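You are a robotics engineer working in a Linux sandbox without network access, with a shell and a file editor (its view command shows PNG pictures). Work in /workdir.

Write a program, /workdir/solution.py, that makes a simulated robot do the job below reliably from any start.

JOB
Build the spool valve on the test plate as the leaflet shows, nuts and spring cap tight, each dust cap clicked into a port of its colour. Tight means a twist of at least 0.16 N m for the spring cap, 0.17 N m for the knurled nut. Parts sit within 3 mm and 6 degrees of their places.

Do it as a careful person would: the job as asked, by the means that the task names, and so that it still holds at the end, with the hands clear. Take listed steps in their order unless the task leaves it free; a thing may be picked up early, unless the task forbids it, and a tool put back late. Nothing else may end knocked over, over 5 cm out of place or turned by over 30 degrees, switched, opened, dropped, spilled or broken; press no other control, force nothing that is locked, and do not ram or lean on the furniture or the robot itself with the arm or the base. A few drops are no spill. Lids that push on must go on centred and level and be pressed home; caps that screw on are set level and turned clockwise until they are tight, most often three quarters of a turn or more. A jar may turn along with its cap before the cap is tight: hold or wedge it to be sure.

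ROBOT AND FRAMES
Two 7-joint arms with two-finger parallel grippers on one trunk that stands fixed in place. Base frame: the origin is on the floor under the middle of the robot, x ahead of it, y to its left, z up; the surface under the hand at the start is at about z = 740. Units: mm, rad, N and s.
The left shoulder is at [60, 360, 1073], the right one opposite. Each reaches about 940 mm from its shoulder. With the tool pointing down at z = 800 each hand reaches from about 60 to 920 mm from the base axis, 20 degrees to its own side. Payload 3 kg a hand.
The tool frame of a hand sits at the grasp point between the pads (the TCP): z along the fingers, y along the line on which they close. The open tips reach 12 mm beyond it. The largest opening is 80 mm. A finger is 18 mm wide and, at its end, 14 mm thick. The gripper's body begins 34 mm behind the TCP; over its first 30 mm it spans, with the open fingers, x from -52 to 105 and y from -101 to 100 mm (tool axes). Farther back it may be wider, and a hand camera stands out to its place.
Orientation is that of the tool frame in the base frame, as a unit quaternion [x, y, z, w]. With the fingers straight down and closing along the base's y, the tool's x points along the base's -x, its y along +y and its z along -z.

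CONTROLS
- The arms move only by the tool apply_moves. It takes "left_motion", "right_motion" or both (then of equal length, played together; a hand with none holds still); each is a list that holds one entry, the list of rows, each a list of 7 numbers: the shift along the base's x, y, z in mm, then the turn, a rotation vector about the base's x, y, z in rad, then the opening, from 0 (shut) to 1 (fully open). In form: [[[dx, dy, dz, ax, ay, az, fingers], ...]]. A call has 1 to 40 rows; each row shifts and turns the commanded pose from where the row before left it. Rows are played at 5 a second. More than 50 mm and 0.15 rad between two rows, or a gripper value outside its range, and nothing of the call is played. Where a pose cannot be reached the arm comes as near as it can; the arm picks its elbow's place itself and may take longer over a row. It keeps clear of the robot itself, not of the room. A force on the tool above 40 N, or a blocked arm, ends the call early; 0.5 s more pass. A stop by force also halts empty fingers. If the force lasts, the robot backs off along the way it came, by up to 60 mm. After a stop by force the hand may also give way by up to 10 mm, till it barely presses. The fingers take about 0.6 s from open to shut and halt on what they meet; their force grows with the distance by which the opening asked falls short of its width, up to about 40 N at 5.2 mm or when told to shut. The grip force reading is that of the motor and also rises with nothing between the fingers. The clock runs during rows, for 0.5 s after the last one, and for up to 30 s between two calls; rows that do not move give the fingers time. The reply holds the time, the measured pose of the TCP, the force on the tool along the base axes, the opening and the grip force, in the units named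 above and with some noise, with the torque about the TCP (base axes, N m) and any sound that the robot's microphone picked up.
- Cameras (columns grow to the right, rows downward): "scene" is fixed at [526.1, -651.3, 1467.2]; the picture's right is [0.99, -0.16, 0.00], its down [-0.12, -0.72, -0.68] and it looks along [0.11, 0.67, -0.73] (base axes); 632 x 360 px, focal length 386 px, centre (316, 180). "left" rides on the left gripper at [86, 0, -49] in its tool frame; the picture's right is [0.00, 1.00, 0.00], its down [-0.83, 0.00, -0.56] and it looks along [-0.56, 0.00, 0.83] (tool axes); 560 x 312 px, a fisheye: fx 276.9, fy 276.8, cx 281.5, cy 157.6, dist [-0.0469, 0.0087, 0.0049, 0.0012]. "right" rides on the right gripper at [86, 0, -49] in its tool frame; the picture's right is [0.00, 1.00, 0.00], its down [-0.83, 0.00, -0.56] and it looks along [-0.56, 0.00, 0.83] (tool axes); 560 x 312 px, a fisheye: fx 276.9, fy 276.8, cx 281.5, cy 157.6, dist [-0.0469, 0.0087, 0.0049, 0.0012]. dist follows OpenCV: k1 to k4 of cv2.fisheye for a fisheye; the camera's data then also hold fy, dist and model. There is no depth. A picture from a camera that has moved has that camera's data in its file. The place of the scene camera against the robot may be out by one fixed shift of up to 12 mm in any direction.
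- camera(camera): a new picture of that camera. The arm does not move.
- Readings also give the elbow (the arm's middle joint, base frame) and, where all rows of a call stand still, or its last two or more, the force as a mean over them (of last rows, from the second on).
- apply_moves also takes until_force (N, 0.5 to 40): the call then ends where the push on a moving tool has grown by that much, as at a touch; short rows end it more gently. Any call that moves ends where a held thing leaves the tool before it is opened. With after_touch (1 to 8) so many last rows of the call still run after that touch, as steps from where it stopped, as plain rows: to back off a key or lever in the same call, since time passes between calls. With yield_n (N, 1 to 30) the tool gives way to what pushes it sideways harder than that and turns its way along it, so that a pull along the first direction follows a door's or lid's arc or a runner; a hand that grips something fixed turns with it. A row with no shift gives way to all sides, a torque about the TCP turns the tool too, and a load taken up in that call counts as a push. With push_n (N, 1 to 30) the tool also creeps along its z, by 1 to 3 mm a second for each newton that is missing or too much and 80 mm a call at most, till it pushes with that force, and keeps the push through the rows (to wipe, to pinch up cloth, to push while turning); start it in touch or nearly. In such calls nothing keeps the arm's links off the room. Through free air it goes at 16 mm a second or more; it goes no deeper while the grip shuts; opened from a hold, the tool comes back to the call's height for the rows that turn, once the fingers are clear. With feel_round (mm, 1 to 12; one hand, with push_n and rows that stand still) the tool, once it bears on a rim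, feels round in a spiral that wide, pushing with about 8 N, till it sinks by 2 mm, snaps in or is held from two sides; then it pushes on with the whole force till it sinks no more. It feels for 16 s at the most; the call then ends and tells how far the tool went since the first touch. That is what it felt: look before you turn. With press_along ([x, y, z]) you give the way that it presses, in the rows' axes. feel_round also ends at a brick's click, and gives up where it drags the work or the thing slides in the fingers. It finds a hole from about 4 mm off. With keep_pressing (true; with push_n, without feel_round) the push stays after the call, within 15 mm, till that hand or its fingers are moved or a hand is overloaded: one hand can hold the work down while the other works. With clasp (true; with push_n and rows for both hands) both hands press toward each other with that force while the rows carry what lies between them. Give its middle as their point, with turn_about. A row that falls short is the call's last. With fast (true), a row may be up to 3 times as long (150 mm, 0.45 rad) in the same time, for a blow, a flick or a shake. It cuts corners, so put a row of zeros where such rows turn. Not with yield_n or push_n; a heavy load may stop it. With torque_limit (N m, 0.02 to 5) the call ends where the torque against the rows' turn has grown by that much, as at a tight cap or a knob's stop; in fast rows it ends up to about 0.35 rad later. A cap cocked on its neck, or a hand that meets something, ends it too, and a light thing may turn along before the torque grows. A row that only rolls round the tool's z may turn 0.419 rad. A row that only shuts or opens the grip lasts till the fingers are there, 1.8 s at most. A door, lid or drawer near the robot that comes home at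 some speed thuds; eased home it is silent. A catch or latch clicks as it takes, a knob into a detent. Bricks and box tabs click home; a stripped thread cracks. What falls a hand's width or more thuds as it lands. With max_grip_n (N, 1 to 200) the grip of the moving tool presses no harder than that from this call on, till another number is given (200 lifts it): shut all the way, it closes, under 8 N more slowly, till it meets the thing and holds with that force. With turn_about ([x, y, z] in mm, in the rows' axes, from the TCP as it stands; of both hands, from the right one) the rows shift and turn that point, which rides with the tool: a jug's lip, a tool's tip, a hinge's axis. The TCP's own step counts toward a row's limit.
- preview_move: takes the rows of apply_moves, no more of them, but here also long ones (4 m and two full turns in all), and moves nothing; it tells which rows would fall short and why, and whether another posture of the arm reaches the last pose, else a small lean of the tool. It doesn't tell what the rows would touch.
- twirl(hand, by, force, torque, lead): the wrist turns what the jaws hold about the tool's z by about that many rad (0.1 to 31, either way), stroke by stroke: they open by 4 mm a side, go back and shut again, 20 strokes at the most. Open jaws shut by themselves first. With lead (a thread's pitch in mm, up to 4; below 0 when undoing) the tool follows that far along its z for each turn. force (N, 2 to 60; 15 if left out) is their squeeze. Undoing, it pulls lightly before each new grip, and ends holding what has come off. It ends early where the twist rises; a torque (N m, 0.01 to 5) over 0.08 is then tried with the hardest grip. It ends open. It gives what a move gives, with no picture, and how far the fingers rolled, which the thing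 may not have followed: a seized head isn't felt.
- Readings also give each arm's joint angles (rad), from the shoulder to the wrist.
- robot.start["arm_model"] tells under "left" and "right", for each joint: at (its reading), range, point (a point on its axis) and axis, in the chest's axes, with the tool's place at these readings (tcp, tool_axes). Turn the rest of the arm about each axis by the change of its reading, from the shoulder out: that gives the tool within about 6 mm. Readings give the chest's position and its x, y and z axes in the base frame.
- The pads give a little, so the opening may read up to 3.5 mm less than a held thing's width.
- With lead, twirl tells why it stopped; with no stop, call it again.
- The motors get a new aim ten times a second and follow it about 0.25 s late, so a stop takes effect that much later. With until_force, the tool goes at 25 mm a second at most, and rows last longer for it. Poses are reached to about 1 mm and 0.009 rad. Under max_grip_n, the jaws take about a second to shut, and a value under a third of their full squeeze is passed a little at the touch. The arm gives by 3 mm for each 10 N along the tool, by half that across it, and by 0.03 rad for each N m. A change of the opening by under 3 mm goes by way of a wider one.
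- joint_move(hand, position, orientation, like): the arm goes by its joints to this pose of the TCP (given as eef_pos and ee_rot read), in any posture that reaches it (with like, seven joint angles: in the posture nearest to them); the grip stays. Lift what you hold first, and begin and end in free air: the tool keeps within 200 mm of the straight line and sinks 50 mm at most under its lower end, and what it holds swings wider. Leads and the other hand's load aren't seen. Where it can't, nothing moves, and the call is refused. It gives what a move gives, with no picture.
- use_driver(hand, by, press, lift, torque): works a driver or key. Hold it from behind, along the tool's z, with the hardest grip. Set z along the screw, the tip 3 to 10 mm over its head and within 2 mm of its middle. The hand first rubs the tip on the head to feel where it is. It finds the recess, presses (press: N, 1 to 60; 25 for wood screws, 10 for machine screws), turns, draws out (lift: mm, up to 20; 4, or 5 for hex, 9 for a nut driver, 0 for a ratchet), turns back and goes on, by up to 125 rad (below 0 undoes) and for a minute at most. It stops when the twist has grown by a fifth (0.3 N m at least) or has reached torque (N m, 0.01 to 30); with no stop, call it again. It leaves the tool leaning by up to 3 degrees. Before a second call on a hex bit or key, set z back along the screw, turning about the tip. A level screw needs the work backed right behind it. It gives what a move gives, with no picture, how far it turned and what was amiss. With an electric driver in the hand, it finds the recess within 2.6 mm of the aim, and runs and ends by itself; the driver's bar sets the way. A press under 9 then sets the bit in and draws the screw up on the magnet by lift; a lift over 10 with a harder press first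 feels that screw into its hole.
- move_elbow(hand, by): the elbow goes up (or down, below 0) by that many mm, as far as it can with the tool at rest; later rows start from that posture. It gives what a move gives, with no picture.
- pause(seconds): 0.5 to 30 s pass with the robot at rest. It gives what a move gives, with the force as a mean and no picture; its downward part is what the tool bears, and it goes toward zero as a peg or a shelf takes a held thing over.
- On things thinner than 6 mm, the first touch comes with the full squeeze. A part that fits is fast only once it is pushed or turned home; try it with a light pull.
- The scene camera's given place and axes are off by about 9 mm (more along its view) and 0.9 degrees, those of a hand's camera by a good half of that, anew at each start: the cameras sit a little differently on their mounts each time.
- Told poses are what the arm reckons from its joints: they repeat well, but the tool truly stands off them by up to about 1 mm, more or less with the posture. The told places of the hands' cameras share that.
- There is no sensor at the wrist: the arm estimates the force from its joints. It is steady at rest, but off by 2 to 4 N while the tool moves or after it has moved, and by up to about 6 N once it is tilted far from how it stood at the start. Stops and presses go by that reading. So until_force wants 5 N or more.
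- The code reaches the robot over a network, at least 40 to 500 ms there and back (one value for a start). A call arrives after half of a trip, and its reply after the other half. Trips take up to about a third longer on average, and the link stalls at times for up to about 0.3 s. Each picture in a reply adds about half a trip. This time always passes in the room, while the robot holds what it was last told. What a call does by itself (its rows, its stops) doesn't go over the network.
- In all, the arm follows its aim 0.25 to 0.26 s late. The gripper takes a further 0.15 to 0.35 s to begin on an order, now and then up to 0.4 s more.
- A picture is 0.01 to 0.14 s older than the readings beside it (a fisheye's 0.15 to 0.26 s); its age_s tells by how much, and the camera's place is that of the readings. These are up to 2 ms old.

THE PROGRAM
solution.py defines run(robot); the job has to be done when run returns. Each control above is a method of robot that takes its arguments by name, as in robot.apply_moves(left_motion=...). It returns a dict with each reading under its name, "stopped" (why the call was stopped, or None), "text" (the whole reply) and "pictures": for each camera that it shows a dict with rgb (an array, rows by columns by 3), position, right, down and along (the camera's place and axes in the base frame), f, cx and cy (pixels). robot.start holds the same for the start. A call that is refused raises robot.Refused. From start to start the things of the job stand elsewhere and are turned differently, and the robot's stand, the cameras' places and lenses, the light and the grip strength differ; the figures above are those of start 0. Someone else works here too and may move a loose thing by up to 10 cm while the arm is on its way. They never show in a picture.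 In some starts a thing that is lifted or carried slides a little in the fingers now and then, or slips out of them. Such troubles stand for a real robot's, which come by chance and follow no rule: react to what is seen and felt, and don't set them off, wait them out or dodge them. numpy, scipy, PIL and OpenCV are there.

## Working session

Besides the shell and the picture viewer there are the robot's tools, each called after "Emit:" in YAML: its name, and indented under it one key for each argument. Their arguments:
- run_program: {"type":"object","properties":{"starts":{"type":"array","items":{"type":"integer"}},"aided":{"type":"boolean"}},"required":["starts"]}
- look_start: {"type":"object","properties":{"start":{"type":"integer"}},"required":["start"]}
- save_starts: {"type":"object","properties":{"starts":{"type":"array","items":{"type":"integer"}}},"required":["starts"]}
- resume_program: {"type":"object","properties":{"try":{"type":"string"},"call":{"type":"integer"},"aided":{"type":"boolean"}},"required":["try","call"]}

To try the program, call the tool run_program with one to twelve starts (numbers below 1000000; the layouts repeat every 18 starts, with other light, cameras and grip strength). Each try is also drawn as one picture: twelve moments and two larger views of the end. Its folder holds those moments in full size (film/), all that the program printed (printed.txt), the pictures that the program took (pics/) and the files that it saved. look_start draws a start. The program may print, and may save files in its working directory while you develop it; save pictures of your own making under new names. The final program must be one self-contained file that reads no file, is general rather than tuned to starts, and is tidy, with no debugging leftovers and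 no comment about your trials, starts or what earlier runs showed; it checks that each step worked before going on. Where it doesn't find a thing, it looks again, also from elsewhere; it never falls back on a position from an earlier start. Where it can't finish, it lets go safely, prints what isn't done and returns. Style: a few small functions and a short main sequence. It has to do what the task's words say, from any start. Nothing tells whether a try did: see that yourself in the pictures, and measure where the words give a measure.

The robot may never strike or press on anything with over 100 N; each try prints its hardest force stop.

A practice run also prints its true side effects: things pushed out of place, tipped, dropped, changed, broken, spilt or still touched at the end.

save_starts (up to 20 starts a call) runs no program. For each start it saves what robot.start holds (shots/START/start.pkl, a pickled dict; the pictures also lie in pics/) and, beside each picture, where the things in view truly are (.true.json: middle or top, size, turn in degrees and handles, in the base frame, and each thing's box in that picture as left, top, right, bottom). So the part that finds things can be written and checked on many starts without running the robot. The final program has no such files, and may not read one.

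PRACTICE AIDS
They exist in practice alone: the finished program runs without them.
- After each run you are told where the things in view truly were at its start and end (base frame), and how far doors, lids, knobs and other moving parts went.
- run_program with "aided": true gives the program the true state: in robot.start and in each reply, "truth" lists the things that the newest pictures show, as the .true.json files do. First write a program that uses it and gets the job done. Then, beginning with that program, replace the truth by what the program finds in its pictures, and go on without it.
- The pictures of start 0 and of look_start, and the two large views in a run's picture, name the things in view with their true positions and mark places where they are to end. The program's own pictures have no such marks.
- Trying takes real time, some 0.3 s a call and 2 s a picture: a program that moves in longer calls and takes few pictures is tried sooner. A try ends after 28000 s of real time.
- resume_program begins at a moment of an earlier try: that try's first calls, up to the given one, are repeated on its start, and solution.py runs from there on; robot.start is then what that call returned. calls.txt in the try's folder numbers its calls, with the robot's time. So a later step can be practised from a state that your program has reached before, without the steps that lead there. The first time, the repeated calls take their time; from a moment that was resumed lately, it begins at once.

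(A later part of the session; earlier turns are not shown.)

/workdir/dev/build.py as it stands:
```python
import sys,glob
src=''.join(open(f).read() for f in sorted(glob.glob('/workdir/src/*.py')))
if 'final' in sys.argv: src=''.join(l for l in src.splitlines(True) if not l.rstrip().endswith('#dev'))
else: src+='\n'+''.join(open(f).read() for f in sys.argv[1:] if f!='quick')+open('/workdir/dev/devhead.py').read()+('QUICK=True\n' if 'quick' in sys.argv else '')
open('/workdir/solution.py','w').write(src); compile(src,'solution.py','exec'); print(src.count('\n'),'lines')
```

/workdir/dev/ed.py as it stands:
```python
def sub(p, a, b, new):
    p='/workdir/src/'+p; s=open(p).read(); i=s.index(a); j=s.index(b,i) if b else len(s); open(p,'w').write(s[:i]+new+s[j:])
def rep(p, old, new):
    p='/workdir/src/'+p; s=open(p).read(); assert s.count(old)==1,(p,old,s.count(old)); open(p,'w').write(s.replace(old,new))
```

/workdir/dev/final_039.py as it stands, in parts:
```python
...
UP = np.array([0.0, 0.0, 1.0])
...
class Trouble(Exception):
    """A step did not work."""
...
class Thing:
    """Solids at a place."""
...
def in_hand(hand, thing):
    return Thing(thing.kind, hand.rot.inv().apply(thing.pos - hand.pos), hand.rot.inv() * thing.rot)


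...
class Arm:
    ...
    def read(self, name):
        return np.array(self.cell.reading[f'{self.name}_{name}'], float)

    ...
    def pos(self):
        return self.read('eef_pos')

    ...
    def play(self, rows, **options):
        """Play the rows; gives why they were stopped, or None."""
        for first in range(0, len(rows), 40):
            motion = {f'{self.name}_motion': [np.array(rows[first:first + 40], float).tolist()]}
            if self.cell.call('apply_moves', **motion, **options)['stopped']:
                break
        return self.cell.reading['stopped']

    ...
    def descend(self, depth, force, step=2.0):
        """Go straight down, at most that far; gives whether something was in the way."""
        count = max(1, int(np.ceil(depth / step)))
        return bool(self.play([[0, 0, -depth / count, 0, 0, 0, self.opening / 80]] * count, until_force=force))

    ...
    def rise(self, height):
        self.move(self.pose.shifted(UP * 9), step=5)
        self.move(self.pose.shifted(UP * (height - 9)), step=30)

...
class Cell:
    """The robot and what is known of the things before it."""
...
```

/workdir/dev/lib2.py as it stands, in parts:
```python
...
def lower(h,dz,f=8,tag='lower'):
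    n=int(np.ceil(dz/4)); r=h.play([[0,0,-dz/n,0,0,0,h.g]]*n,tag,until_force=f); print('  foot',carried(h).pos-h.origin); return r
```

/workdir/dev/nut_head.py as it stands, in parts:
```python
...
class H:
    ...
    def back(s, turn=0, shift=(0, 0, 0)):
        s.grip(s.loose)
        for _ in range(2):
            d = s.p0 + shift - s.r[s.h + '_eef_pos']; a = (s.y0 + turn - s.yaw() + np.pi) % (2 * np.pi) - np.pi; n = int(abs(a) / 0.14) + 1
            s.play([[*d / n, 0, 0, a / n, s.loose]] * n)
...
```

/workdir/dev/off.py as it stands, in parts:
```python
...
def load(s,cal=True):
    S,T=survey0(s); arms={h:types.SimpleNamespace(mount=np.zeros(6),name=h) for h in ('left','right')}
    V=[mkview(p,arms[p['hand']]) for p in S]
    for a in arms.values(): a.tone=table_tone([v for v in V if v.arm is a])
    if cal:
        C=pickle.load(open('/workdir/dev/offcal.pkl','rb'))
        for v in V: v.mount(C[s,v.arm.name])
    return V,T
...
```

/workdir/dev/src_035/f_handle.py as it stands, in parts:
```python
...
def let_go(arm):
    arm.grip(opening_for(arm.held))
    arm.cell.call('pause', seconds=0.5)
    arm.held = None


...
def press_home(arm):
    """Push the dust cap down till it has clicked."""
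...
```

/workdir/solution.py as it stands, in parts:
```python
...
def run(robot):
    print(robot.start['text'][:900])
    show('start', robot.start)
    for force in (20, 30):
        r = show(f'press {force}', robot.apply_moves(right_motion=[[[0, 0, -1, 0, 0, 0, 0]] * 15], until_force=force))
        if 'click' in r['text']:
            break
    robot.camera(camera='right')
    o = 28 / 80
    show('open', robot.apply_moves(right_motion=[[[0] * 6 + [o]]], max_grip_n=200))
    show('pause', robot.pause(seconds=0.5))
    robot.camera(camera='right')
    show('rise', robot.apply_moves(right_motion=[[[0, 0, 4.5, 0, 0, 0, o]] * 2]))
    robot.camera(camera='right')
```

```bash
cd /workdir && sed -i 's/\]\] \* 15\]/]] * 25]/; s/if .sound. in l.lower() or .click. in l.lower()/if "heard" in l.lower()/; s/if .click. in r\[.text.\]/if "heard" in r["text"]/; /print(robot.start/d' solution.py && cat solution.py && python3 - <<'EOF'
import glob, json
for s,lo,hi in ((224,484,575),(225,520,640),(228,655,765)):
    print(s,[(f.split('/')[-1][:-5],[round(v) for v in json.load(open(f))['position']]) for f in sorted(glob.glob(f'runs/039_start{s}/pics/*.json')) if lo<int(f.split('/')[-1][:3])<hi])
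EOF
```

```text
import numpy as np
def show(name, r):
    print(name, r['stopped'], 'pos', r['right_eef_pos'], 'F', r['right_ft_force'], 'T', r['right_torque'], 'w', r['right_grip_width'])
    print('   ', [l for l in r['text'].splitlines() if "heard" in l.lower()])
    return r
def run(robot):
    show('start', robot.start)
    for force in (20, 30):
        r = show(f'press {force}', robot.apply_moves(right_motion=[[[0, 0, -1, 0, 0, 0, 0]] * 25], until_force=force))
        if "heard" in r["text"]:
            break
    robot.camera(camera='right')
    o = 28 / 80
    show('open', robot.apply_moves(right_motion=[[[0] * 6 + [o]]], max_grip_n=200))
    show('pause', robot.pause(seconds=0.5))
    robot.camera(camera='right')
    show('rise', robot.apply_moves(right_motion=[[[0, 0, 4.5, 0, 0, 0, o]] * 2]))
    robot.camera(camera='right')
224 [('490_left', [492, 258, 891]), ('498_left', [494, 259, 812]), ('513_left', [373, 342, 1053]), ('515_right', [373, -110, 1054]), ('519_left', [614, 362, 1050]), ('521_right', [611, -109, 1051]), ('524_left', [612, 111, 1052]), ('526_right', [614, -390, 1050]), ('529_left', [375, 110, 1053]), ('531_right', [373, -370, 1054]), ('534_left', [714, 409, 1048]), ('536_right', [714, -439, 1046]), ('544_left', [467, 217, 886]), ('550_left', [464, 355, 885]), ('555_left', [601, 333, 885]), ('561_left', [472, 356, 891]), ('565_left', [472, 355, 811]), ('573_left', [657, 246, 963])]
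225 [('525_right', [423, -310, 814]), ('534_right', [581, 10, 854]), ('543_right', [582, 10, 897]), ('550_right', [577, -396, 916]), ('554_right', [577, -396, 837]), ('569_left', [375, 339, 1054]), ('571_right', [375, -110, 1053]), ('574_left', [615, 360, 1051]), ('576_right', [613, -109, 1051]), ('579_left', [613, 110, 1050]), ('581_right', [615, -389, 1051]), ('584_left', [375, 109, 1053]), ('586_right', [376, -370, 1053]), ('589_left', [714, 407, 1048]), ('591_right', [713, -439, 1046]), ('600_right', [660, -341, 884]), ('605_right', [623, -474, 883]), ('610_right', [760, -488, 884]), ('617_right', [642, -466, 917]), ('625_right', [641, -465, 838]), ('634_right', [618, -16, 876])]
228 [('663_left', [391, 275, 891]), ('667_left', [393, 273, 812]), ('680_left', [373, 341, 1054]), ('682_right', [373, -111, 1054]), ('685_left', [614, 360, 1050]), ('687_right', [611, -109, 1051]), ('690_left', [612, 111, 1051]), ('692_right', [614, -391, 1050]), ('695_left', [372, 110, 1053]), ('697_right', [373, -369, 1053]), ('700_left', [714, 410, 1046]), ('702_right', [713, -441, 1046]), ('710_left', [259, 136, 886]), ('715_left', [314, 261, 886]), ('721_left', [430, 185, 885]), ('727_left', [320, 260, 891]), ('732_left', [262, 136, 885]), ('737_left', [318, 263, 886]), ('742_left', [432, 188, 886]), ('753_left', [321, 259, 810]), ('763_left', [678, 6, 961])]
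```

Emit:
resume_program:
  try: "039_start235"
  call: 731

```text
start 235: the program ran to its end; ended at 1605 s after 8 calls; force stops 0; side effects: none; picture: runs/041_start235/film.png
truly, at the start (base frame, mm): valve body middle [741.0, 303.0, 779.0], turned -55.0 degrees; bronze sleeve middle [681.0, 172.0, 784.0], turned 171.0 degrees; passed spool middle [487.0, 309.0, 790.0], turned -115.0 degrees; spring seat middle [773.0, 137.0, 750.0], turned -170.0 degrees; coil spring middle [557.0, 359.0, 753.0], turned -40.0 degrees; spring cap middle [703.0, -149.0, 775.0], turned -166.0 degrees; knurled nut middle [752.0, -22.0, 748.0], turned -160.0 degrees; knurled nut middle [387.0, -133.0, 748.0], turned -140.0 degrees; red dust cap middle [631.0, -336.0, 751.0], turned -180.0 degrees; yellow dust cap middle [462.0, 113.0, 751.0], turned -88.0 degrees; yellow dust cap middle [733.0, -297.0, 751.0], turned -90.0 degrees; green dust cap middle [590.0, -127.0, 751.0], turned -81.0 degrees; plug holder middle [561.0, -255.0, 750.0], turned -90.0 degrees; leaflet middle [919.0, -51.0, 873.0], turned -88.0 degrees
truly, at the end (base frame, mm): valve body middle [652.0, 20.0, 804.0], turned -90.0 degrees; spring cap middle [652.0, 20.0, 868.0], turned -149.0 degrees; knurled nut middle [651.0, 78.0, 783.0], turned -104.0 degrees; knurled nut middle [651.0, -38.0, 783.0], turned 49.0 degrees; red dust cap middle [581.0, 95.0, 767.0], turned -112.0 degrees; yellow dust cap middle [581.0, 45.0, 767.0], turned -50.0 degrees; yellow dust cap middle [581.0, -5.0, 767.0], turned -84.0 degrees; green dust cap middle [590.0, -127.0, 751.0], turned -81.0 degrees; plug holder middle [561.0, -255.0, 750.0], turned -90.0 degrees; leaflet middle [919.0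, -51.0, 873.0], turned -88.0 degrees
start None pos [581.7, -4.2, 784.2] F [0.1, 0.3, 5.8] T [0.15, -0.08, 0.15] w 19.0
    []
press 20 stopped in row 12 (right hand): the force on the tool changed by as much as was asked; the commanded pose now lies on the row's line, as far along as the tool got pos [581.5, -3.6, 781.9] F [-0.1, -0.1, -0.1] T [0.12, -0.05, 0.08] w 19.0
    []
press 30 stopped in row 19 (right hand): the force on the tool changed by as much as was asked; the commanded pose now lies on the row's line, as far along as the tool got pos [581.7, -3.8, 779.5] F [1.1, 3.1, -1.3] T [0.05, -0.22, 0.07] w 19.0
    []
open None pos [581.4, -4.5, 779.2] F [0.4, 0.4, -1.3] T [0.12, -0.12, 0.05] w 27.8
    ['heard: snap']
pause None pos [581.5, -4.5, 779.2] F [0.3, 0.4, -0.9] T [0.09, -0.09, 0.03] w 27.8
    []
rise None pos [581.3, -4.4, 788.1] F [0.3, 1.0, -0.5] T [0.06, -0.09, 0.1] w 27.8
    []
```

```bash
cd /workdir && cat > solution.py <<'EOF'
import numpy as np
def show(name, r):
    print(name, r['stopped'], 'pos', r['right_eef_pos'], 'F', r['right_ft_force'], 'T', r['right_torque'], 'w', r['right_grip_width'])
    print('   ', [l for l in r['text'].splitlines() if "heard" in l.lower()])
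    return r
def run(robot):
    r = show('start', robot.start)
    for force in (20, 30):
        aim, heard = r['right_eef_pos'][2] - 15, False
        r = show(f'press {force}', robot.apply_moves(right_motion=[[[0, 0, -1, 0, 0, 0, 0]] * 15], until_force=force))
        heard |= 'heard' in r['text']
        if not r['stopped']:
            r = show('ease', robot.apply_moves(right_motion=[[[0, 0, (r['right_eef_pos'][2] - aim) / 3, 0, 0, 0, 0]] * 3]))
            heard |= 'heard' in r['text']
        if heard:
            break
    o = 28 / 80
    show('open', robot.apply_moves(right_motion=[[[0] * 6 + [o]]], max_grip_n=200))
    show('pause', robot.pause(seconds=0.5))
    show('rise', robot.apply_moves(right_motion=[[[0, 0, 4.5, 0, 0, 0, o]] * 2]))
    robot.camera(camera='right')
EOF
python3 - <<'EOF'
import cv2, numpy as np
fs=[(224,'490_left'),(224,'498_left'),(225,'550_right'),(225,'554_right'),(228,'663_left'),(228,'667_left')]
ims=[]
for s,f in fs:
    im=cv2.imread(f'runs/039_start{s}/pics/{f}.png'); cv2.putText(im,f'{s} {f}',(5,15),0,0.5,(0,0,255),1); ims.append(im)
cv2.imwrite('dev/miss.png',np.vstack([np.hstack(ims[i:i+2]) for i in (0,2,4)]))
EOF
```

```text
(no output)
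```

Emit:
resume_program:
  try: "039_start235"
  call: 731

```text
start 235: the program ran to its end; ended at 1606 s after 7 calls; force stops 0; side effects: none; picture: runs/042_start235/film.png
truly, at the start (base frame, mm): valve body middle [741.0, 303.0, 779.0], turned -55.0 degrees; bronze sleeve middle [681.0, 172.0, 784.0], turned 171.0 degrees; passed spool middle [487.0, 309.0, 790.0], turned -115.0 degrees; spring seat middle [773.0, 137.0, 750.0], turned -170.0 degrees; coil spring middle [557.0, 359.0, 753.0], turned -40.0 degrees; spring cap middle [703.0, -149.0, 775.0], turned -166.0 degrees; knurled nut middle [752.0, -22.0, 748.0], turned -160.0 degrees; knurled nut middle [387.0, -133.0, 748.0], turned -140.0 degrees; red dust cap middle [631.0, -336.0, 751.0], turned -180.0 degrees; yellow dust cap middle [462.0, 113.0, 751.0], turned -88.0 degrees; yellow dust cap middle [733.0, -297.0, 751.0], turned -90.0 degrees; green dust cap middle [590.0, -127.0, 751.0], turned -81.0 degrees; plug holder middle [561.0, -255.0, 750.0], turned -90.0 degrees; leaflet middle [919.0, -51.0, 873.0], turned -88.0 degrees
truly, at the end (base frame, mm): valve body middle [652.0, 20.0, 804.0], turned -90.0 degrees; spring cap middle [652.0, 20.0, 868.0], turned -149.0 degrees; knurled nut middle [651.0, 78.0, 783.0], turned -104.0 degrees; knurled nut middle [651.0, -38.0, 783.0], turned 49.0 degrees; red dust cap middle [581.0, 95.0, 767.0], turned -112.0 degrees; yellow dust cap middle [581.0, 45.0, 767.0], turned -50.0 degrees; yellow dust cap middle [581.0, -5.0, 767.0], turned -83.0 degrees; green dust cap middle [590.0, -127.0, 751.0], turned -81.0 degrees; plug holder middle [561.0, -255.0, 750.0], turned -90.0 degrees; leaflet middle [919.0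, -51.0, 873.0], turned -88.0 degrees
start None pos [581.7, -4.2, 784.2] F [0.1, 0.3, 5.8] T [0.15, -0.08, 0.15] w 19.0
    []
press 20 stopped in row 12 (right hand): the force on the tool changed by as much as was asked; the commanded pose now lies on the row's line, as far along as the tool got pos [581.5, -3.6, 781.9] F [-0.1, -0.1, -0.1] T [0.12, -0.05, 0.08] w 19.0
    []
press 30 None pos [581.8, -3.5, 780.6] F [-7.7, -1.8, 24.3] T [0.1, -0.07, 0.02] w 19.0
    ['heard: snap']
ease None pos [581.8, -3.5, 780.6] F [2.0, 3.9, -1.6] T [0.23, -0.14, 0.04] w 19.0
    []
open None pos [581.4, -4.4, 781.4] F [0.7, 0.9, -1.0] T [0.08, 0.02, 0.06] w 27.8
    []
pause None pos [581.4, -4.5, 781.4] F [0.3, 1.1, -1.0] T [0.06, -0.03, 0.05] w 27.8
    []
rise None pos [581.4, -4.2, 790.0] F [-0.3, 0.6, -0.3] T [0.17, -0.1, 0.02] w 27.8
    []
```

View /workdir/dev/miss.png

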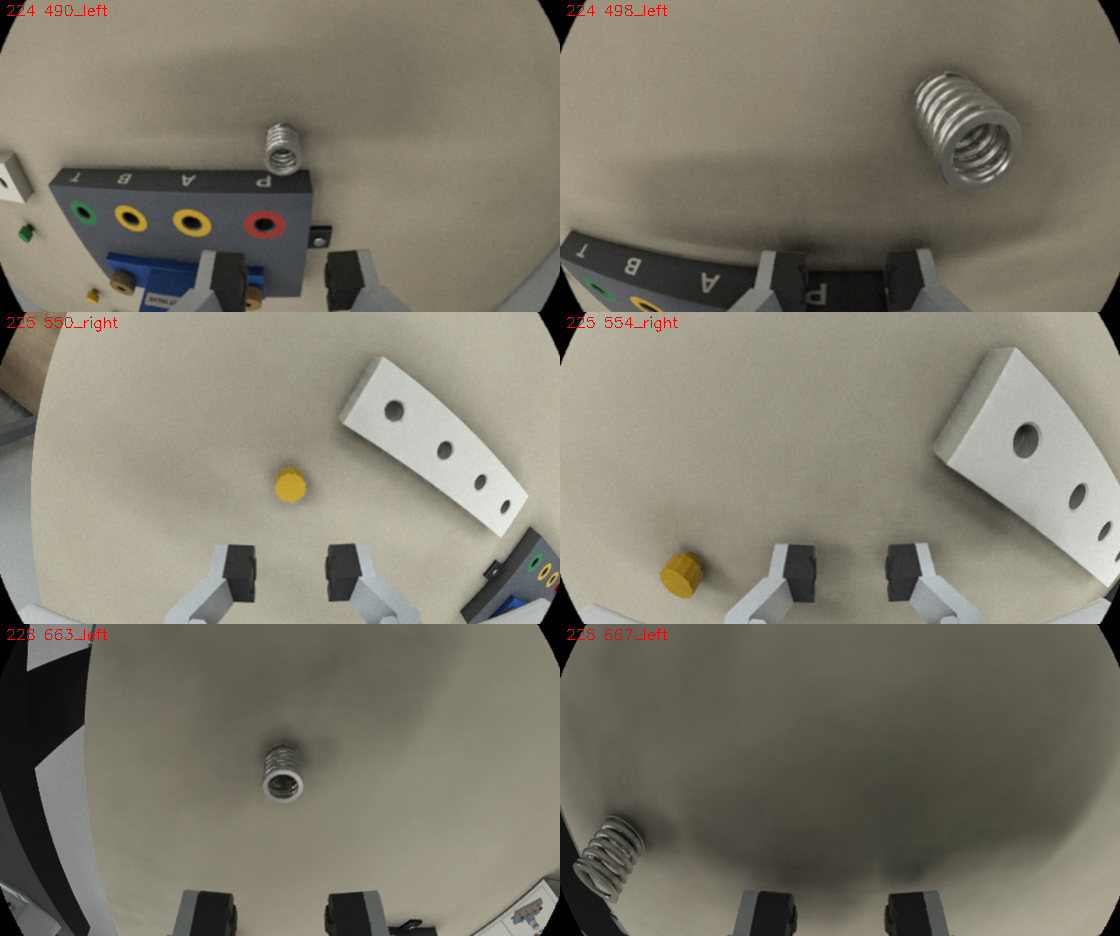

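```bash
cd /workdir && python3 - <<'EOF'
exec(open('/workdir/dev/ed.py').read())
import glob
print([f for f in glob.glob('src/*.py') if 'def press_home' in open(f).read()])
EOF
grep -n "def press_home" -A 12 src/*.py; sed -n 420,593p dev/final_039.py
```

```text
['src/f_handle.py']
src/f_handle.py:221:def press_home(arm):
src/f_handle.py-222-    """Push the dust cap down till it has clicked."""
src/f_handle.py-223-    for force in (20, 30):
src/f_handle.py-224-        arm.descend(15, force, step=1)
src/f_handle.py-225-        if arm.cell.clicked:
src/f_handle.py-226-            return let_go(arm)
src/f_handle.py-227-    raise Trouble(f'the {arm.held.kind} dust cap does not click in')
src/f_handle.py-228-
src/f_handle.py-229-
src/f_handle.py-230-def make_fast(arm, step, goal):
src/f_handle.py-231-    if step.kind == 'nut':
src/f_handle.py-232-        screw_nut(arm, step, goal)
src/f_handle.py-233-    elif step.kind == 'cap':
                heights = np.maximum(heights, over * thing.world(s.mid + s.half * UP)[2])
    return heights


def score_of(option):
    return option[0]


def unsupported(thing, known):
    """By how much, beyond what may be error, the thing hangs in the air or sticks in something."""
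    points = thing.skin(4)
    gap = min([points[:, 2].min() - TABLE] + [other.distance(points).min() for other in known])
    return max(0, abs(gap) - 1.5)


def guesses(kind, rest, views, masks, known, area):
    """The few distinct poses in the area that suit the colours best, as (score, thing)."""
    (pitch, lift), groups = rest, probes(kind, np.cos(np.radians(rest[0])))
    middle = Thing(kind, [0, 0, 0]).middle
    large, sideways = kind in ('plate', 'leaflet', 'holder'), 0 < pitch < 180 and kind != 'leaflet'

    def rate(spots):
        axes = turned(spots[:, 2], pitch).as_matrix()
        places = np.c_[spots[:, :2], ground(spots, known) + lift] - axes @ middle * sideways
        room = np.min([t.distance(places + axes @ middle) for t in known] + [np.full(len(spots), 99)], axis=0)
        return colour_score(groups, places, axes, views, masks) - (room < 5), places

    turn = 45 if kind == 'leaflet' else 360
    low, high = np.c_[area, [-turn, turn]]
    spots = RNG.uniform(low, high, (int(np.clip(np.prod((high - low)[:2]) / 40, 400, 15000)), 3))
    spots, found = spots[np.argsort(-rate(spots)[0])], []
    while len(found) < (6 if large else 4) and len(spots):
        best = spots[0]
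        spots = spots[np.linalg.norm((spots - best)[:, :2], axis=1) > 30]
        for size in (30, 20, 12, 8, 5, 3, 1.5)[2 * (not large):]:
            steps = RNG.normal(0, size, (150, 3)) * [1, 1, 3 if sideways else 0.3 if large else 0.8]
            near = np.clip(np.vstack([best, best + steps]), low, high)
            scores, places = rate(near)
            best = near[scores.argmax()]
        found.append((scores.max(), Thing(kind, places[scores.argmax()], turned(best[2], pitch))))
    return sorted(found, key=score_of, reverse=True)


def nearest_views(thing, views, count=5):
    views = [v for v in views if v.within(v.project(thing.middle))]
    return sorted(views, key=lambda v: np.linalg.norm(v.eye - thing.middle))[:count]


def around(point, radius):
    return point[:2] + np.array([[-radius], [radius]])


def swung(thing, angle):
    """The thing, turned about the vertical through its middle."""
    return Thing(thing.kind, thing.middle + turned(angle).apply(thing.pos - thing.middle), turned(angle) * thing.rot)


def find(kind, views, known, masks, area, close=False):
    """Poses that the pictures suggest for a thing of this kind in the area, as (score, thing), the best first.
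    In close pictures, it is tried at all headings and also propped up at a slant."""
    def rated(colour, start, slant):
        turn = [slant * (kind == 'body'), slant, 7 * turns_matter(start) or slant]
        moves = motions([2, 2, slant / 3], turn, turned(start.yaw).as_matrix())
        thing, edges = fit(start, nearest_views(start, views), moves, known, 0)
        fitted = colour_score(probes(kind, thing.axes[2, 2]), thing.pos[None], thing.axes[None], views, masks)[0]
        dot_due = (kind == 'spool') * np.sign(thing.axes[2, 2] - 0.5)
        doubt = 0.05 * bool(slant) + 0.03 * unsupported(thing, known) + 0.08 * dot_due
        return (colour + fitted) / 4 + edges - doubt, thing

    found = []
    for view in views:
        view.cache.clear()
    for rest in rests(kind):
        options = guesses(kind, rest, views, masks, known, area)
        if kind in ('plate', 'leaflet'):
            return [option for option in options if option[0] > 0.45]
        (most, best), slant = options[0], 6 * (rest[0] in (70, 110))
        options = [(colour, guess) for colour, guess in options if colour > max(0.2, 0.7 * most)]
        if close and options and turns_matter(best):
            options += [(most, swung(best, angle)) for angle in range(45, 360, 45)]
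        options = sorted((rated(colour, guess, slant) for colour, guess in options), key=score_of, reverse=True)
        found += options + [rated(most, thing, 12) for _, thing in options[:2] if close]
        found.sort(key=score_of, reverse=True)
        if found and found[0][0] > 0.6:
            area = around(found[0][1].middle, 60)
    return [option for option in found if option[0] > (0.5 if close and kind != 'cap' else 0.42)]


def ring_pixel(view, centre):
    """Where the middle of the port's ring that lies near this point is in the picture, or None."""
    steps = np.arange(-70, 71) / 2
    grid = np.dstack([*np.meshgrid(steps, steps), np.zeros((141, 141))])
    tones = sample(view.tones, view.project(centre + grid)) - view.arm.tone - COLOURS['slate'][0]
    outside = np.float32(np.linalg.norm(grid[37:-37, 37:-37], axis=2) - 13.45)
    match = cv2.matchTemplate(np.float32(np.hypot(tones[..., 1], tones[..., 2])), np.clip(-outside, -1, 1),
                              cv2.TM_CCOEFF_NORMED, mask=np.float32(np.abs(outside) < 3))
    match = np.nan_to_num(match, posinf=0)
    weights = np.maximum(match - match.max() + 0.04, 0)
    centre = centre + np.tensordot(weights, grid[33:-33, 33:-33], 2) / weights.sum()
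    if match.max() > 0.85 and view.within(view.project(centre + 16 * circle(8))).all():
        return view.project(centre)
    return None


# ---------------------------------------------------------------- arms

class Pose(namedtuple('Pose', 'pos yaw pitch')):
    """A pose of the TCP with the fingers closing level. At yaw 0 the camera is on the robot's side;
    a pitch above 0 lowers it."""

    @property
    def rot(self):
        return turned(self.yaw, 180 - self.pitch)

    @property
    def possible(self):
        return -56 < self.pitch < 46

    def shifted(self, by):
        return self._replace(pos=self.pos + by)

    def at_height(self, z):
        return self.shifted(UP * (z - self.pos[2]))

    def near(self, other):
        return np.linalg.norm((self.pos - other.pos)[:2]) < 40 and (self.rot * other.rot.inv()).magnitude() < 0.4


def from_hand(hand, held):
    """Where a thing is that is given in the tool frame of a pose or an arm."""
    return Thing(held.kind, hand.pos + hand.rot.apply(held.pos), hand.rot * held.rot)


def in_hand(hand, thing):
    return Thing(thing.kind, hand.rot.inv().apply(thing.pos - hand.pos), hand.rot.inv() * thing.rot)


def squarely(held):
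    """Whether the fingers have the thing across its width, so that they cannot turn it as they shut."""
    x, y, z = np.abs(held.axes[1])
    return z < 0.1 and (held.solids[0].round or min(x, y) < 0.1)


def opening_for(held):
    """The opening in which the fingers go past the thing."""
    x, y, z = held.skin(3).T
    between = (np.abs(x) < 11) & (np.abs(z + 4) < 16)
    return min(80, 9 + round(held.width if squarely(held) else 2 * np.abs(y[between]).max(initial=0)))


def profile(corners, half_width):
    """Points on a surface that runs through these corners (x, z) and is that wide to either side."""
    line = np.vstack([np.linspace(a, b, int(np.hypot(*np.subtract(a, b)) // 8) + 2)
                      for a, b in zip(corners, corners[1:])])
    return np.array([[x, y, z] for x, z in line for y in np.linspace(-half_width, half_width, half_width // 4 + 2)])


PALM = profile([(-31, -100), (-18, -34), (18, -34), (31, -100)], 101)
SIDE_BOX = profile([(-53, -85), (-53, -44), (-29, -44)], 16)
CAMERA = profile([(30, -95), (72, -76), (75, -57), (93, -47), (111, -70)], 13)
FLANGE = np.vstack([circle(32) * 45 - UP * z for z in (105, 125, 150)])
GRIPPER = np.vstack([PALM, SIDE_BOX, CAMERA, FLANGE])
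HIGH = 990


@functools.cache
def hand_skin(opening):
    return np.vstack([GRIPPER] + [skin(s, 5) for s in fingers(opening)])


def wrap(angle, middle=0):
    return (angle - middle + 180) % 360 - 180 + middle
```

```bash
cd /workdir && sed -n 790,1120p dev/final_039.py
```

```text
# ---------------------------------------------------------------- what stands where

PARTS = ['body', 'sleeve', 'red', 'green', 'yellow', 'yellow', 'cap', 'spool', 'nut', 'nut', 'seat', 'spring']

# Areas to search, as two corners: in the base frame for the plate, and from the plate for the rest.
WITHIN_REACH = np.array([[400, -400], [900, 400]])
BENCH, BEHIND = np.array([[-370, -580], [260, 580]]), np.array([[60, -400], [400, 400]])


class Cell:
    """The robot and what is known of the things before it."""

    def __init__(self, robot):
        self.robot, self.reading = robot, robot.start
        self.arms = [Arm(self, 'left', 1), Arm(self, 'right', -1)]
        self.fixed, self.loose, self.first_views = [], [], []
        self.clicked, self.failures = False, 0

    @property
    def things(self):
        return self.fixed + self.loose

    @property
    def plate(self):
        return self.fixed[0]

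    @property
    def missing(self):
        known = Counter(thing.kind for thing in self.things + [arm.held for arm in self.arms] if thing)
        return list((Counter(['leaflet', 'holder'] + PARTS) - known).elements())

    def call(self, control, **arguments):
        try:
            self.reading = getattr(self.robot, control)(**arguments)
        except self.robot.Refused as refusal:
            raise Trouble(f'{control} was refused: {refusal}') from refusal
        self.clicked |= bool(re.search('heard:.*(snap|click)', self.reading['text']))
        return self.reading

    def move_both(self, *goals):
        count = max(len(arm.rows([goal])) for arm, goal in zip(self.arms, goals))
        self.call('apply_moves', **{f'{arm.name}_motion': [np.array(arm.rows([goal], at_least=count)).tolist()]
                                    for arm, goal in zip(self.arms, goals)})

    def use(self, arm):
        """Send every other arm home, out of this one's way."""
        for other in without(self.arms, arm):
            if np.linalg.norm(other.pos - other.home.pos) > 30:
                other.travel(other.home)


def overview(cell, shift=0):
    """Pictures of the whole table from high above it."""
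    views = []
    for arm in cell.arms:
        arm.opening = 80
        arm.move(arm.pose.shifted(UP * max(0, 1010 - arm.pos[2])))
    stations = [((450, 340, 0, -10), (450, -110, 0, -10)), ((690, 340, -15, -8), (690, -110, 0, -8)),
                ((690, 110, 0, -8), (690, -370, 15, -8)), ((450, 110, 0, -10), (450, -370, 0, -10)),
                ((735, 330, -75, -5), (735, -360, 75, -5))]
    for pair in stations:
        cell.move_both(*[Pose(np.array([x - shift, y - shift * 0.3, 990]), yaw + shift * 0.3, pitch)
                         for x, y, yaw, pitch in pair])
        views += [arm.look() for arm in cell.arms]
    cell.use(None)
    return views


def table_tone(views):
    grid = np.dstack(np.meshgrid(np.arange(380, 800, 10), np.arange(-450, 420, 10))).reshape(1, -1, 2)
    grid = np.insert(np.float32(grid), 2, TABLE, axis=2)
    return np.median(np.vstack([sample(v.tones, v.project(grid))[v.within(v.project(grid))] for v in views]), axis=0)


def calibrate(arm, plate, views):
    """Work out how the camera sits on the hand, and where this arm has the plate, from the ports' rings."""
    cell, rings = arm.cell, np.array([[PORT_X, y, 0] for _, y in PORTS])
    cell.use(arm)
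    for yaw, pitch, distance in ((0, -24, 200), (0, 12, 240), (50, 0, 220), (-45, 0, 220), (-95, -5, 220)):
        arm.travel(arm.within_reach(arm.aim(plate.world([-55, 0, 0]), plate.yaw + yaw * arm.side, pitch, distance)))
        views.append(arm.look())
    own = [v for v in views if v.arm is arm]

    def posed(x):
        arm.mount = x[:6] * np.repeat([1, 0.01], 3)
        arm.plate = Thing('plate', x[6:9], turned(x[9]))
        for view in own:
            view.mount(arm.mount)
        return arm.plate

    def errors(x):
        centres = posed(x).world(rings)
        misses = [(view.project(centres[k]) - pixel) * np.linalg.norm(centres[k] - view.eye) / 250
                  for view, k, pixel in seen]
        return np.concatenate(misses + [x[:6] * np.repeat([0.1, 0.5], 3)])

    x = np.r_[np.zeros(6), plate.pos, plate.yaw]
    for _ in range(2):
        seen = [(v, k, ring_pixel(v, centre)) for k, centre in enumerate(posed(x).world(rings)) for v in own]
        seen = [sighting for sighting in seen if sighting[2] is not None]
        if len(seen) < 10:
            raise Trouble(f'the {arm.name} camera does not see the ports')
        solved = least_squares(errors, x, loss='soft_l1', f_scale=0.4)
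        x = solved.x
    posed(x)


def views_of(cell, point, arm=None):
    """Pictures of a place from close by and from several sides."""
    arm, views = arm or min(cell.arms, key=lambda arm: np.linalg.norm(arm.shoulder - point)), []
    outward = np.degrees(np.arctan2(*(point - arm.shoulder)[1::-1]))
    cell.use(arm)
    for turn in (60, -40, -140):
        poses = [arm.within_reach(arm.aim(point, outward + turn * arm.side, 0, far)) for far in (160, 200, 250, 300)]
        poses = [pose for pose in poses if arm.gaps(pose, 80, cell.things).min() > 25]
        if poses:
            arm.travel(poses[0])
            views.append(arm.look())
    return views


def free_masks(views, known, fallen):
    """The views' masks for a search. Once a part may have fallen, the plate's top and the flange are searched too."""
    known = [thing for thing in known if thing.kind != 'walls']
    fittings = {'plate': KINDS['plate'].solids[1:] + [cylinder(13.5, -1, 0, PORT_X, y) for _, y in PORTS],
                'body': KINDS['body'].solids[::2]}
    return [view.free([Thing(t.kind, t.pos, t.rot, fallen and fittings.get(t.kind)) for t in known]) for view in views]


def examine(cell, part):
    """Tell from close by how a loose part rests, if it is there at all."""
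    views = views_of(cell, part.middle)
    cell.loose.remove(part)
    masks = free_masks(views, cell.things, True)
    found = find(part.kind, views, cell.things, masks, around(part.middle, 45), close=True)
    if found:
        cell.loose.append(found[0][1])


def locate_missing(cell, views, earlier=None):
    """Find what is missing in these pictures, the clear cases first, lest one part be taken for another.
    Parts get a close look unless they plainly stand as expected."""
    doubtful, wanted = [], [(kind, 0.6) for kind in cell.missing]
    for kind, needed in wanted:
        area = cell.plate.pos[:2] + (BEHIND if kind == 'leaflet' else BENCH)
        found = find(kind, views, cell.things, free_masks(views, cell.things, earlier is not None), area)
        if found and found[0][0] < needed and kind in PARTS:
            wanted.append((kind, 0))
        elif found:
            score, thing = found[0]
            (cell.loose if kind in PARTS else cell.fixed).append(thing)
            plain = all(rival.upright for near, rival in found if near > score - 0.06)
            moved = earlier is not None and all(np.linalg.norm(old.pos - thing.pos) > 6 for old in earlier)
            doubtful += [thing] * (kind in PARTS and (moved or not plain))
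    for part in doubtful:
        examine(cell, part)


def survey(cell):
    """Find the plate, calibrate both cameras on it, and find everything else."""
    views = []
    for shift in (0, 60):
        views += overview(cell, shift)
        for arm in cell.arms:
            arm.tone = table_tone([v for v in views if v.arm is arm])
        found = find('plate', views, [], free_masks(views, [], False), WITHIN_REACH)
        if found:
            break
    else:
        raise Trouble('the plate is not to be seen')
    cell.fixed, cell.first_views = [found[0][1]], list(views)
    for arm in cell.arms:
        calibrate(arm, cell.plate, views)
    place, rot = np.mean([arm.plate.pos for arm in cell.arms], axis=0), cell.arms[0].plate.rot
    cell.fixed = [Thing('plate', place, rot), Thing('walls', place, rot)]
    locate_missing(cell, views)


def take_stock(cell):
    """While something is missing, look over the table again, and then from elsewhere, and find all parts anew."""
    earlier, views = list(cell.loose), []
    for shift in (0, 60):
        if cell.missing:
            cell.use(None)
            views += overview(cell, shift)
            for view, first in zip(views, cell.first_views):
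                view.compare(first, earlier)
            cell.loose.clear()
            locate_missing(cell, views, earlier)


# ---------------------------------------------------------------- planning

# Where each part ends on the plate; the heights of its foot as it meets what takes it, and as it comes to rest.
Step = namedtuple('Step', 'kind place meets lands')
STEPS = [Step('body', (0, 0, 0), 20, 0), Step('nut', (0, -STUD_Y, 10), 20, 17), Step('nut', (0, STUD_Y, 10), 20, 17),
         Step('sleeve', (0, 0, 0), 78, 2), Step('spool', (0, 0, 0), 88, 0), Step('seat', (0, 0, 93.5), 100, 93.5),
         Step('spring', (0, 0, 105), 112, 105), Step('cap', (0, 0, 68.5), 131, 74)]
STEPS += [Step(colour, (PORT_X, y, -9), 0, -8) for colour, y in PORTS]
COLOURED, THREADED = ('red', 'yellow', 'green'), ('nut', 'cap')
STROKE = 23

Move = namedtuple('Move', 'cost arm part grasp goal release', defaults=(None, None))


def placed(step, plate):
    return Thing(step.kind, plate.world(step.place), plate.rot)


def upright_grasps(part):
    """Ways to hold an upright part by its top, each as a cost and the poses that give that hold."""
    yaws = [np.arange(0, 360, 7.5)] if part.solids[0].round else part.yaw + np.array([[0], [90], [180], [270]])
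    asides = (0, 3, -3) if part.width < 21 else (0,)
    for group, pitch, aside in itertools.product(yaws, (0, 15, 25, 33, 44, -15, -28, -45, -54), asides):
        height = KINDS[part.kind].grip - 12 + 12 * np.cos(np.radians(pitch)) + 9 * abs(np.sin(np.radians(pitch)))
        yield (abs(pitch) / 30 + abs(aside) / 4 + 2 * bool(pitch and part.kind not in COLOURED),
               [Pose(part.pos + turned(yaw).apply([aside, 0, height]), yaw, pitch) for yaw in group])


def fallen_grasps(part, askew):
    """Ways to hold a part that is not upright: across its width, or else askew."""
    main, (x, y, z) = part.solids[0], part.axes[:, 2]
    across = np.degrees(np.arctan2(y, x)) if main.round else part.yaw
    yaws = across + np.arange(0, 360, 15 if askew else 180 if main.round else 90)[:, None]
    yaws = [np.arange(0, 360, 15)] if z < -0.995 and main.round else yaws
    line = part.world(main.mid + np.outer(np.arange(0.5 - main.half[2], main.half[2]), UP))
    near_ends = [UP * z for z in (14, part.height - 28, part.height - 14) if part.height > 60]
    anchors = part.world([main.mid] + near_ends)
    pitches = (0, 25, -25) if askew else (0, 25, -25, 37, -53)
    for group, pitch, anchor, side, depth in itertools.product(yaws, pitches, anchors, (0, 6.5, -6.5), (0, 4, 8, 11)):
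        poses = [Pose(anchor - turned(yaw, 180 - pitch).apply([side, 0, depth]), yaw, pitch) for yaw in group]
        on_pads = (np.abs(poses[0].rot.inv().apply(line - poses[0].pos) - [0, 0, 2]) < [8.5, 99, 9.5]).all(1).sum()
        if on_pads >= 4 and (askew or squarely(in_hand(poses[0], part))):
            yield abs(pitch) / 30 + 8 / on_pads + np.linalg.norm(poses[0].pos - anchors[0]) / 15, poses


def release_pose(held, goal, yaw):
    """The pose at this yaw in which the held thing is where the goal is."""
    (x, _, z), (goal_x, _, goal_z) = held.axes[:, 2], turned(-yaw).apply(goal.axes[:, 2])
    pose = Pose(goal.pos, yaw, wrap(180 + np.degrees(np.arctan2(x, z) - np.arctan2(goal_x, goal_z))))
    return pose.shifted(-pose.rot.apply(held.pos))


def best_pose(arm, poses, opening, things, inside=()):
    """The pose that is easiest for the arm and has most room, as (cost, pose). The things inside may be close."""
    best = np.inf, None
    for effort, pose in sorted(((arm.effort(pose), pose) for pose in poses), key=lambda pair: pair[0]):
        if effort >= best[0]:
            break
        gaps = arm.gaps(pose, opening, [*inside, *things])
        if gaps.min() > 1.2:
            cost = effort + np.sum(np.maximum(0, 8 / gaps[1 + len(inside):] - 0.3))
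            best = (cost, pose) if cost < best[0] else best
    return best


def holds(cell, part, things, askew=False):
    """The moves, so far without a goal, by which an arm can take the part; after failures, other ones get a turn."""
    moves = []
    for extra, poses in upright_grasps(part) if part.upright else fallen_grasps(part, askew):
        opening = opening_for(in_hand(poses[0], part))
        for arm in cell.arms:
            cost, grasp = best_pose(arm, poses, opening, without(things, part), [part])
            if grasp:
                moves.append(Move(cost + extra + RNG.uniform(0, cell.failures), arm, part, grasp))
    return sorted(moves, key=lambda move: move.cost)


def complete(moves, goal, things, yaws=np.arange(0, 360, 15)):
    """The best of these moves to bring the part to the goal, or None."""
    best = None
    for move in moves:
        if best and move.cost >= best.cost:
            break
        held = in_hand(move.grasp, move.part)
        x, y, z = np.cross(UP, goal.axes[:, 2]) if goal.solids[0].round else goal.axes @ held.axes[1]
        turns = np.degrees(np.arctan2(-x, y)) + np.array([0, 180]) if turns_matter(goal) else yaws
        if not squarely(held) or abs(z) > 0.1 or not any(release_pose(held, goal, t).possible for t in turns[:2]):
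            continue
        slack = UP * (4 if goal.upright else 7)
        poses = [pose.shifted(slack) for yaw in turns if (pose := release_pose(held, goal, yaw)).possible]
        cost, pose = best_pose(move.arm, poses, opening_for(held), without(things, move.part))
        if pose and not (best and best.cost <= move.cost + cost):
            best = move._replace(cost=move.cost + cost, goal=goal, release=pose.shifted(-slack))
    return best


def plan_step(cell, step, parts, things):
    """The best move that brings one of these parts straight to the step's place, or None."""
    moves = [move for part in parts if part.kind == step.kind and part.upright for move in holds(cell, part, things)
             if move.grasp.pitch == 0 or step.kind not in THREADED]
    moves.sort(key=lambda move: move.cost)
    if step.kind == 'nut':
        return complete(moves, placed(step, cell.plate), things, nut_pose(step, cell.plate).yaw + np.array([0, 10, 20]))
    return complete(moves, placed(step, cell.plate), things)


def nut_pose(step, plate):
    """The middle of the hand's strokes on a nut: the hand stands out from the body."""
    return Pose(plate.world(step.place) + UP * KINDS['nut'].grip, plate.yaw + np.sign(step.place[1]) * 90, 0)


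def in_the_way(cell, step, part):
    """Whether a loose part lies on the plate, or where the hand swings during this step."""
    middle = nut_pose(step, cell.plate)
    swing = [middle._replace(yaw=middle.yaw + turn) for turn in range(-STROKE, STROKE + 1, 7) if step.kind == 'nut']
    return (ground(part.skin(), [cell.plate]).max() > TABLE + 20
            or any(cell.arms[0].gaps(pose, 36, [part])[1] < 7 for pose in swing))


def free_spots(plate, things, room):
    """Places on the table with room all round, those before the plate first."""
    grid = itertools.product(range(-330, 30, 30), range(-420, 421, 30))
    spots = plate.world([[x, y, -25] for x, y in grid if np.hypot(x, y) > 195])
    spots = spots[(spots[:, 0] > 390) & (np.abs(spots[:, 1]) < 400)]
    gaps = np.min([thing.distance(spots + UP * 10) for thing in things], axis=0)
    costs = np.linalg.norm(spots - plate.world([-200, 0, 0]), axis=1) + 5 * np.maximum(0, room + 60 - gaps)
    return [spots[k] for k in np.argsort(costs) if gaps[k] > room]


def plan_aside(cell, moves, step):
    """A move to a free place: upright and ready for the step, or else handy to be stood up, or else as it is."""
    part = moves[0].part
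    things = without(cell.things, part)
    later = things + [placed(s, cell.plate) for s in STEPS[:STEPS.index(step)]]
    spots = free_spots(cell.plate, things, 35 + part.extent * (1 if part.kind == 'body' else 0.3))
    standing = [complete(moves, Thing(part.kind, spot, cell.plate.rot), things) for spot in spots[:25]]
    for _, move in sorted((move.cost + rank / 8, move) for rank, move in enumerate(standing) if move):
        if plan_step(cell, step, [move.goal], later):
```

```bash
cd /workdir && python3 - <<'EOF'
exec(open('/workdir/dev/ed.py').read())
rep('f_handle.py', '''    """Push the dust cap down till it has clicked."""
    for force in (20, 30):
        arm.descend(15, force, step=1)
        if arm.cell.clicked:
            return let_go(arm)
    raise Trouble(f'the {arm.held.kind} dust cap does not click in')
''', '''    """Push the dust cap down till it has clicked. The arm gives, so a push that runs to its end is taken back."""
    aim = arm.pos[2]
    for force in (20, 30):
        if not arm.cell.clicked or force == 20:
            aim = arm.pos[2] if arm.descend(15, force, step=1) else aim - 15
''')
s=open('src/f_handle.py').read()
old='''        if not arm.cell.clicked or force == 20:
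            aim = arm.pos[2] if arm.descend(15, force, step=1) else aim - 15
'''
new='''        aim = arm.pos[2] if arm.descend(15, force, step=1) else aim - 15
        if arm.cell.clicked:
            break
    arm.play([[0, 0, (arm.pos[2] - aim) / 3, 0, 0, 0, 0]] * 3)
    if not arm.cell.clicked:
        raise Trouble(f'the {arm.held.kind} dust cap does not click in')
    let_go(arm)
'''
assert s.count(old)==1
open('src/f_handle.py','w').write(s.replace(old,new))
EOF
python3 dev/build.py final && diff solution.py dev/final_039.py; cp solution.py dev/final_044.py
cat >> solution.py <<'EOF'


def run(robot):
    cell = Cell(robot)
    arm = cell.arms[1]
    arm.opening, arm.held = 0, in_hand(arm, Thing('yellow', arm.pos - UP * 25))
    call = cell.call
    def logged(control, **kw):
        r = call(control, **kw)
        print(control, (r['stopped'] or '')[:40], r['right_eef_pos'], r['right_ft_force'], cell.clicked)
        return r
    cell.call = logged
    press_home(arm)
    arm.rise(70)
EOF
```

```text
1540 lines
1395,1396c1395
<     """Push the dust cap down till it has clicked. The arm gives, so a push that runs to its end is taken back."""
<     aim = arm.pos[2]
---
>     """Push the dust cap down till it has clicked."""
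1398c1397
<         aim = arm.pos[2] if arm.descend(15, force, step=1) else aim - 15
---
>         arm.descend(15, force, step=1)
1400,1404c1399,1400
<             break
<     arm.play([[0, 0, (arm.pos[2] - aim) / 3, 0, 0, 0, 0]] * 3)
<     if not arm.cell.clicked:
<         raise Trouble(f'the {arm.held.kind} dust cap does not click in')
<     let_go(arm)
---
>             return let_go(arm)
>     raise Trouble(f'the {arm.held.kind} dust cap does not click in')
```

Emit:
resume_program:
  try: "039_start235"
  call: 731

```text
start 235: the program ran to its end; ended at 1607 s after 7 calls; force stops 0; side effects: none; picture: runs/043_start235/film.png
truly, at the start (base frame, mm): valve body middle [741.0, 303.0, 779.0], turned -55.0 degrees; bronze sleeve middle [681.0, 172.0, 784.0], turned 171.0 degrees; passed spool middle [487.0, 309.0, 790.0], turned -115.0 degrees; spring seat middle [773.0, 137.0, 750.0], turned -170.0 degrees; coil spring middle [557.0, 359.0, 753.0], turned -40.0 degrees; spring cap middle [703.0, -149.0, 775.0], turned -166.0 degrees; knurled nut middle [752.0, -22.0, 748.0], turned -160.0 degrees; knurled nut middle [387.0, -133.0, 748.0], turned -140.0 degrees; red dust cap middle [631.0, -336.0, 751.0], turned -180.0 degrees; yellow dust cap middle [462.0, 113.0, 751.0], turned -88.0 degrees; yellow dust cap middle [733.0, -297.0, 751.0], turned -90.0 degrees; green dust cap middle [590.0, -127.0, 751.0], turned -81.0 degrees; plug holder middle [561.0, -255.0, 750.0], turned -90.0 degrees; leaflet middle [919.0, -51.0, 873.0], turned -88.0 degrees
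truly, at the end (base frame, mm): valve body middle [652.0, 20.0, 804.0], turned -90.0 degrees; spring cap middle [652.0, 20.0, 868.0], turned -149.0 degrees; knurled nut middle [651.0, 78.0, 783.0], turned -104.0 degrees; knurled nut middle [651.0, -38.0, 783.0], turned 49.0 degrees; red dust cap middle [581.0, 95.0, 767.0], turned -112.0 degrees; yellow dust cap middle [581.0, 45.0, 767.0], turned -50.0 degrees; yellow dust cap middle [581.0, -5.0, 767.0], turned -83.0 degrees; green dust cap middle [590.0, -127.0, 751.0], turned -81.0 degrees; plug holder middle [561.0, -255.0, 750.0], turned -90.0 degrees; leaflet middle [919.0, -51.0, 873.0], turned -88.0 degrees
apply_moves stopped in row 11 (right hand): the forc [581.5, -3.6, 782.2] [0.2, 0.6, 0.3] False
apply_moves  [581.8, -3.7, 780.8] [-7.6, -1.2, 23.9] True
apply_moves  [581.8, -3.5, 780.8] [1.9, 4.0, -1.1] True
apply_moves  [581.5, -4.2, 780.6] [0.5, 1.0, -0.7] True
pause  [581.5, -4.2, 780.6] [0.0, 1.1, -0.8] True
apply_moves  [581.4, -4.1, 789.4] [-0.3, 0.3, -0.7] True
apply_moves  [581.1, -4.4, 850.4] [0.7, 0.4, -0.5] True
```

```bash
cd /workdir && python3 dev/build.py final && cmp solution.py dev/final_044.py && grep -c "trace\|detail\|#dev\|QUICK\|logged" solution.py; awk 'length>120' solution.py | wc -l; python3 -c "import solution"
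```

```text
1540 lines
0
0
```

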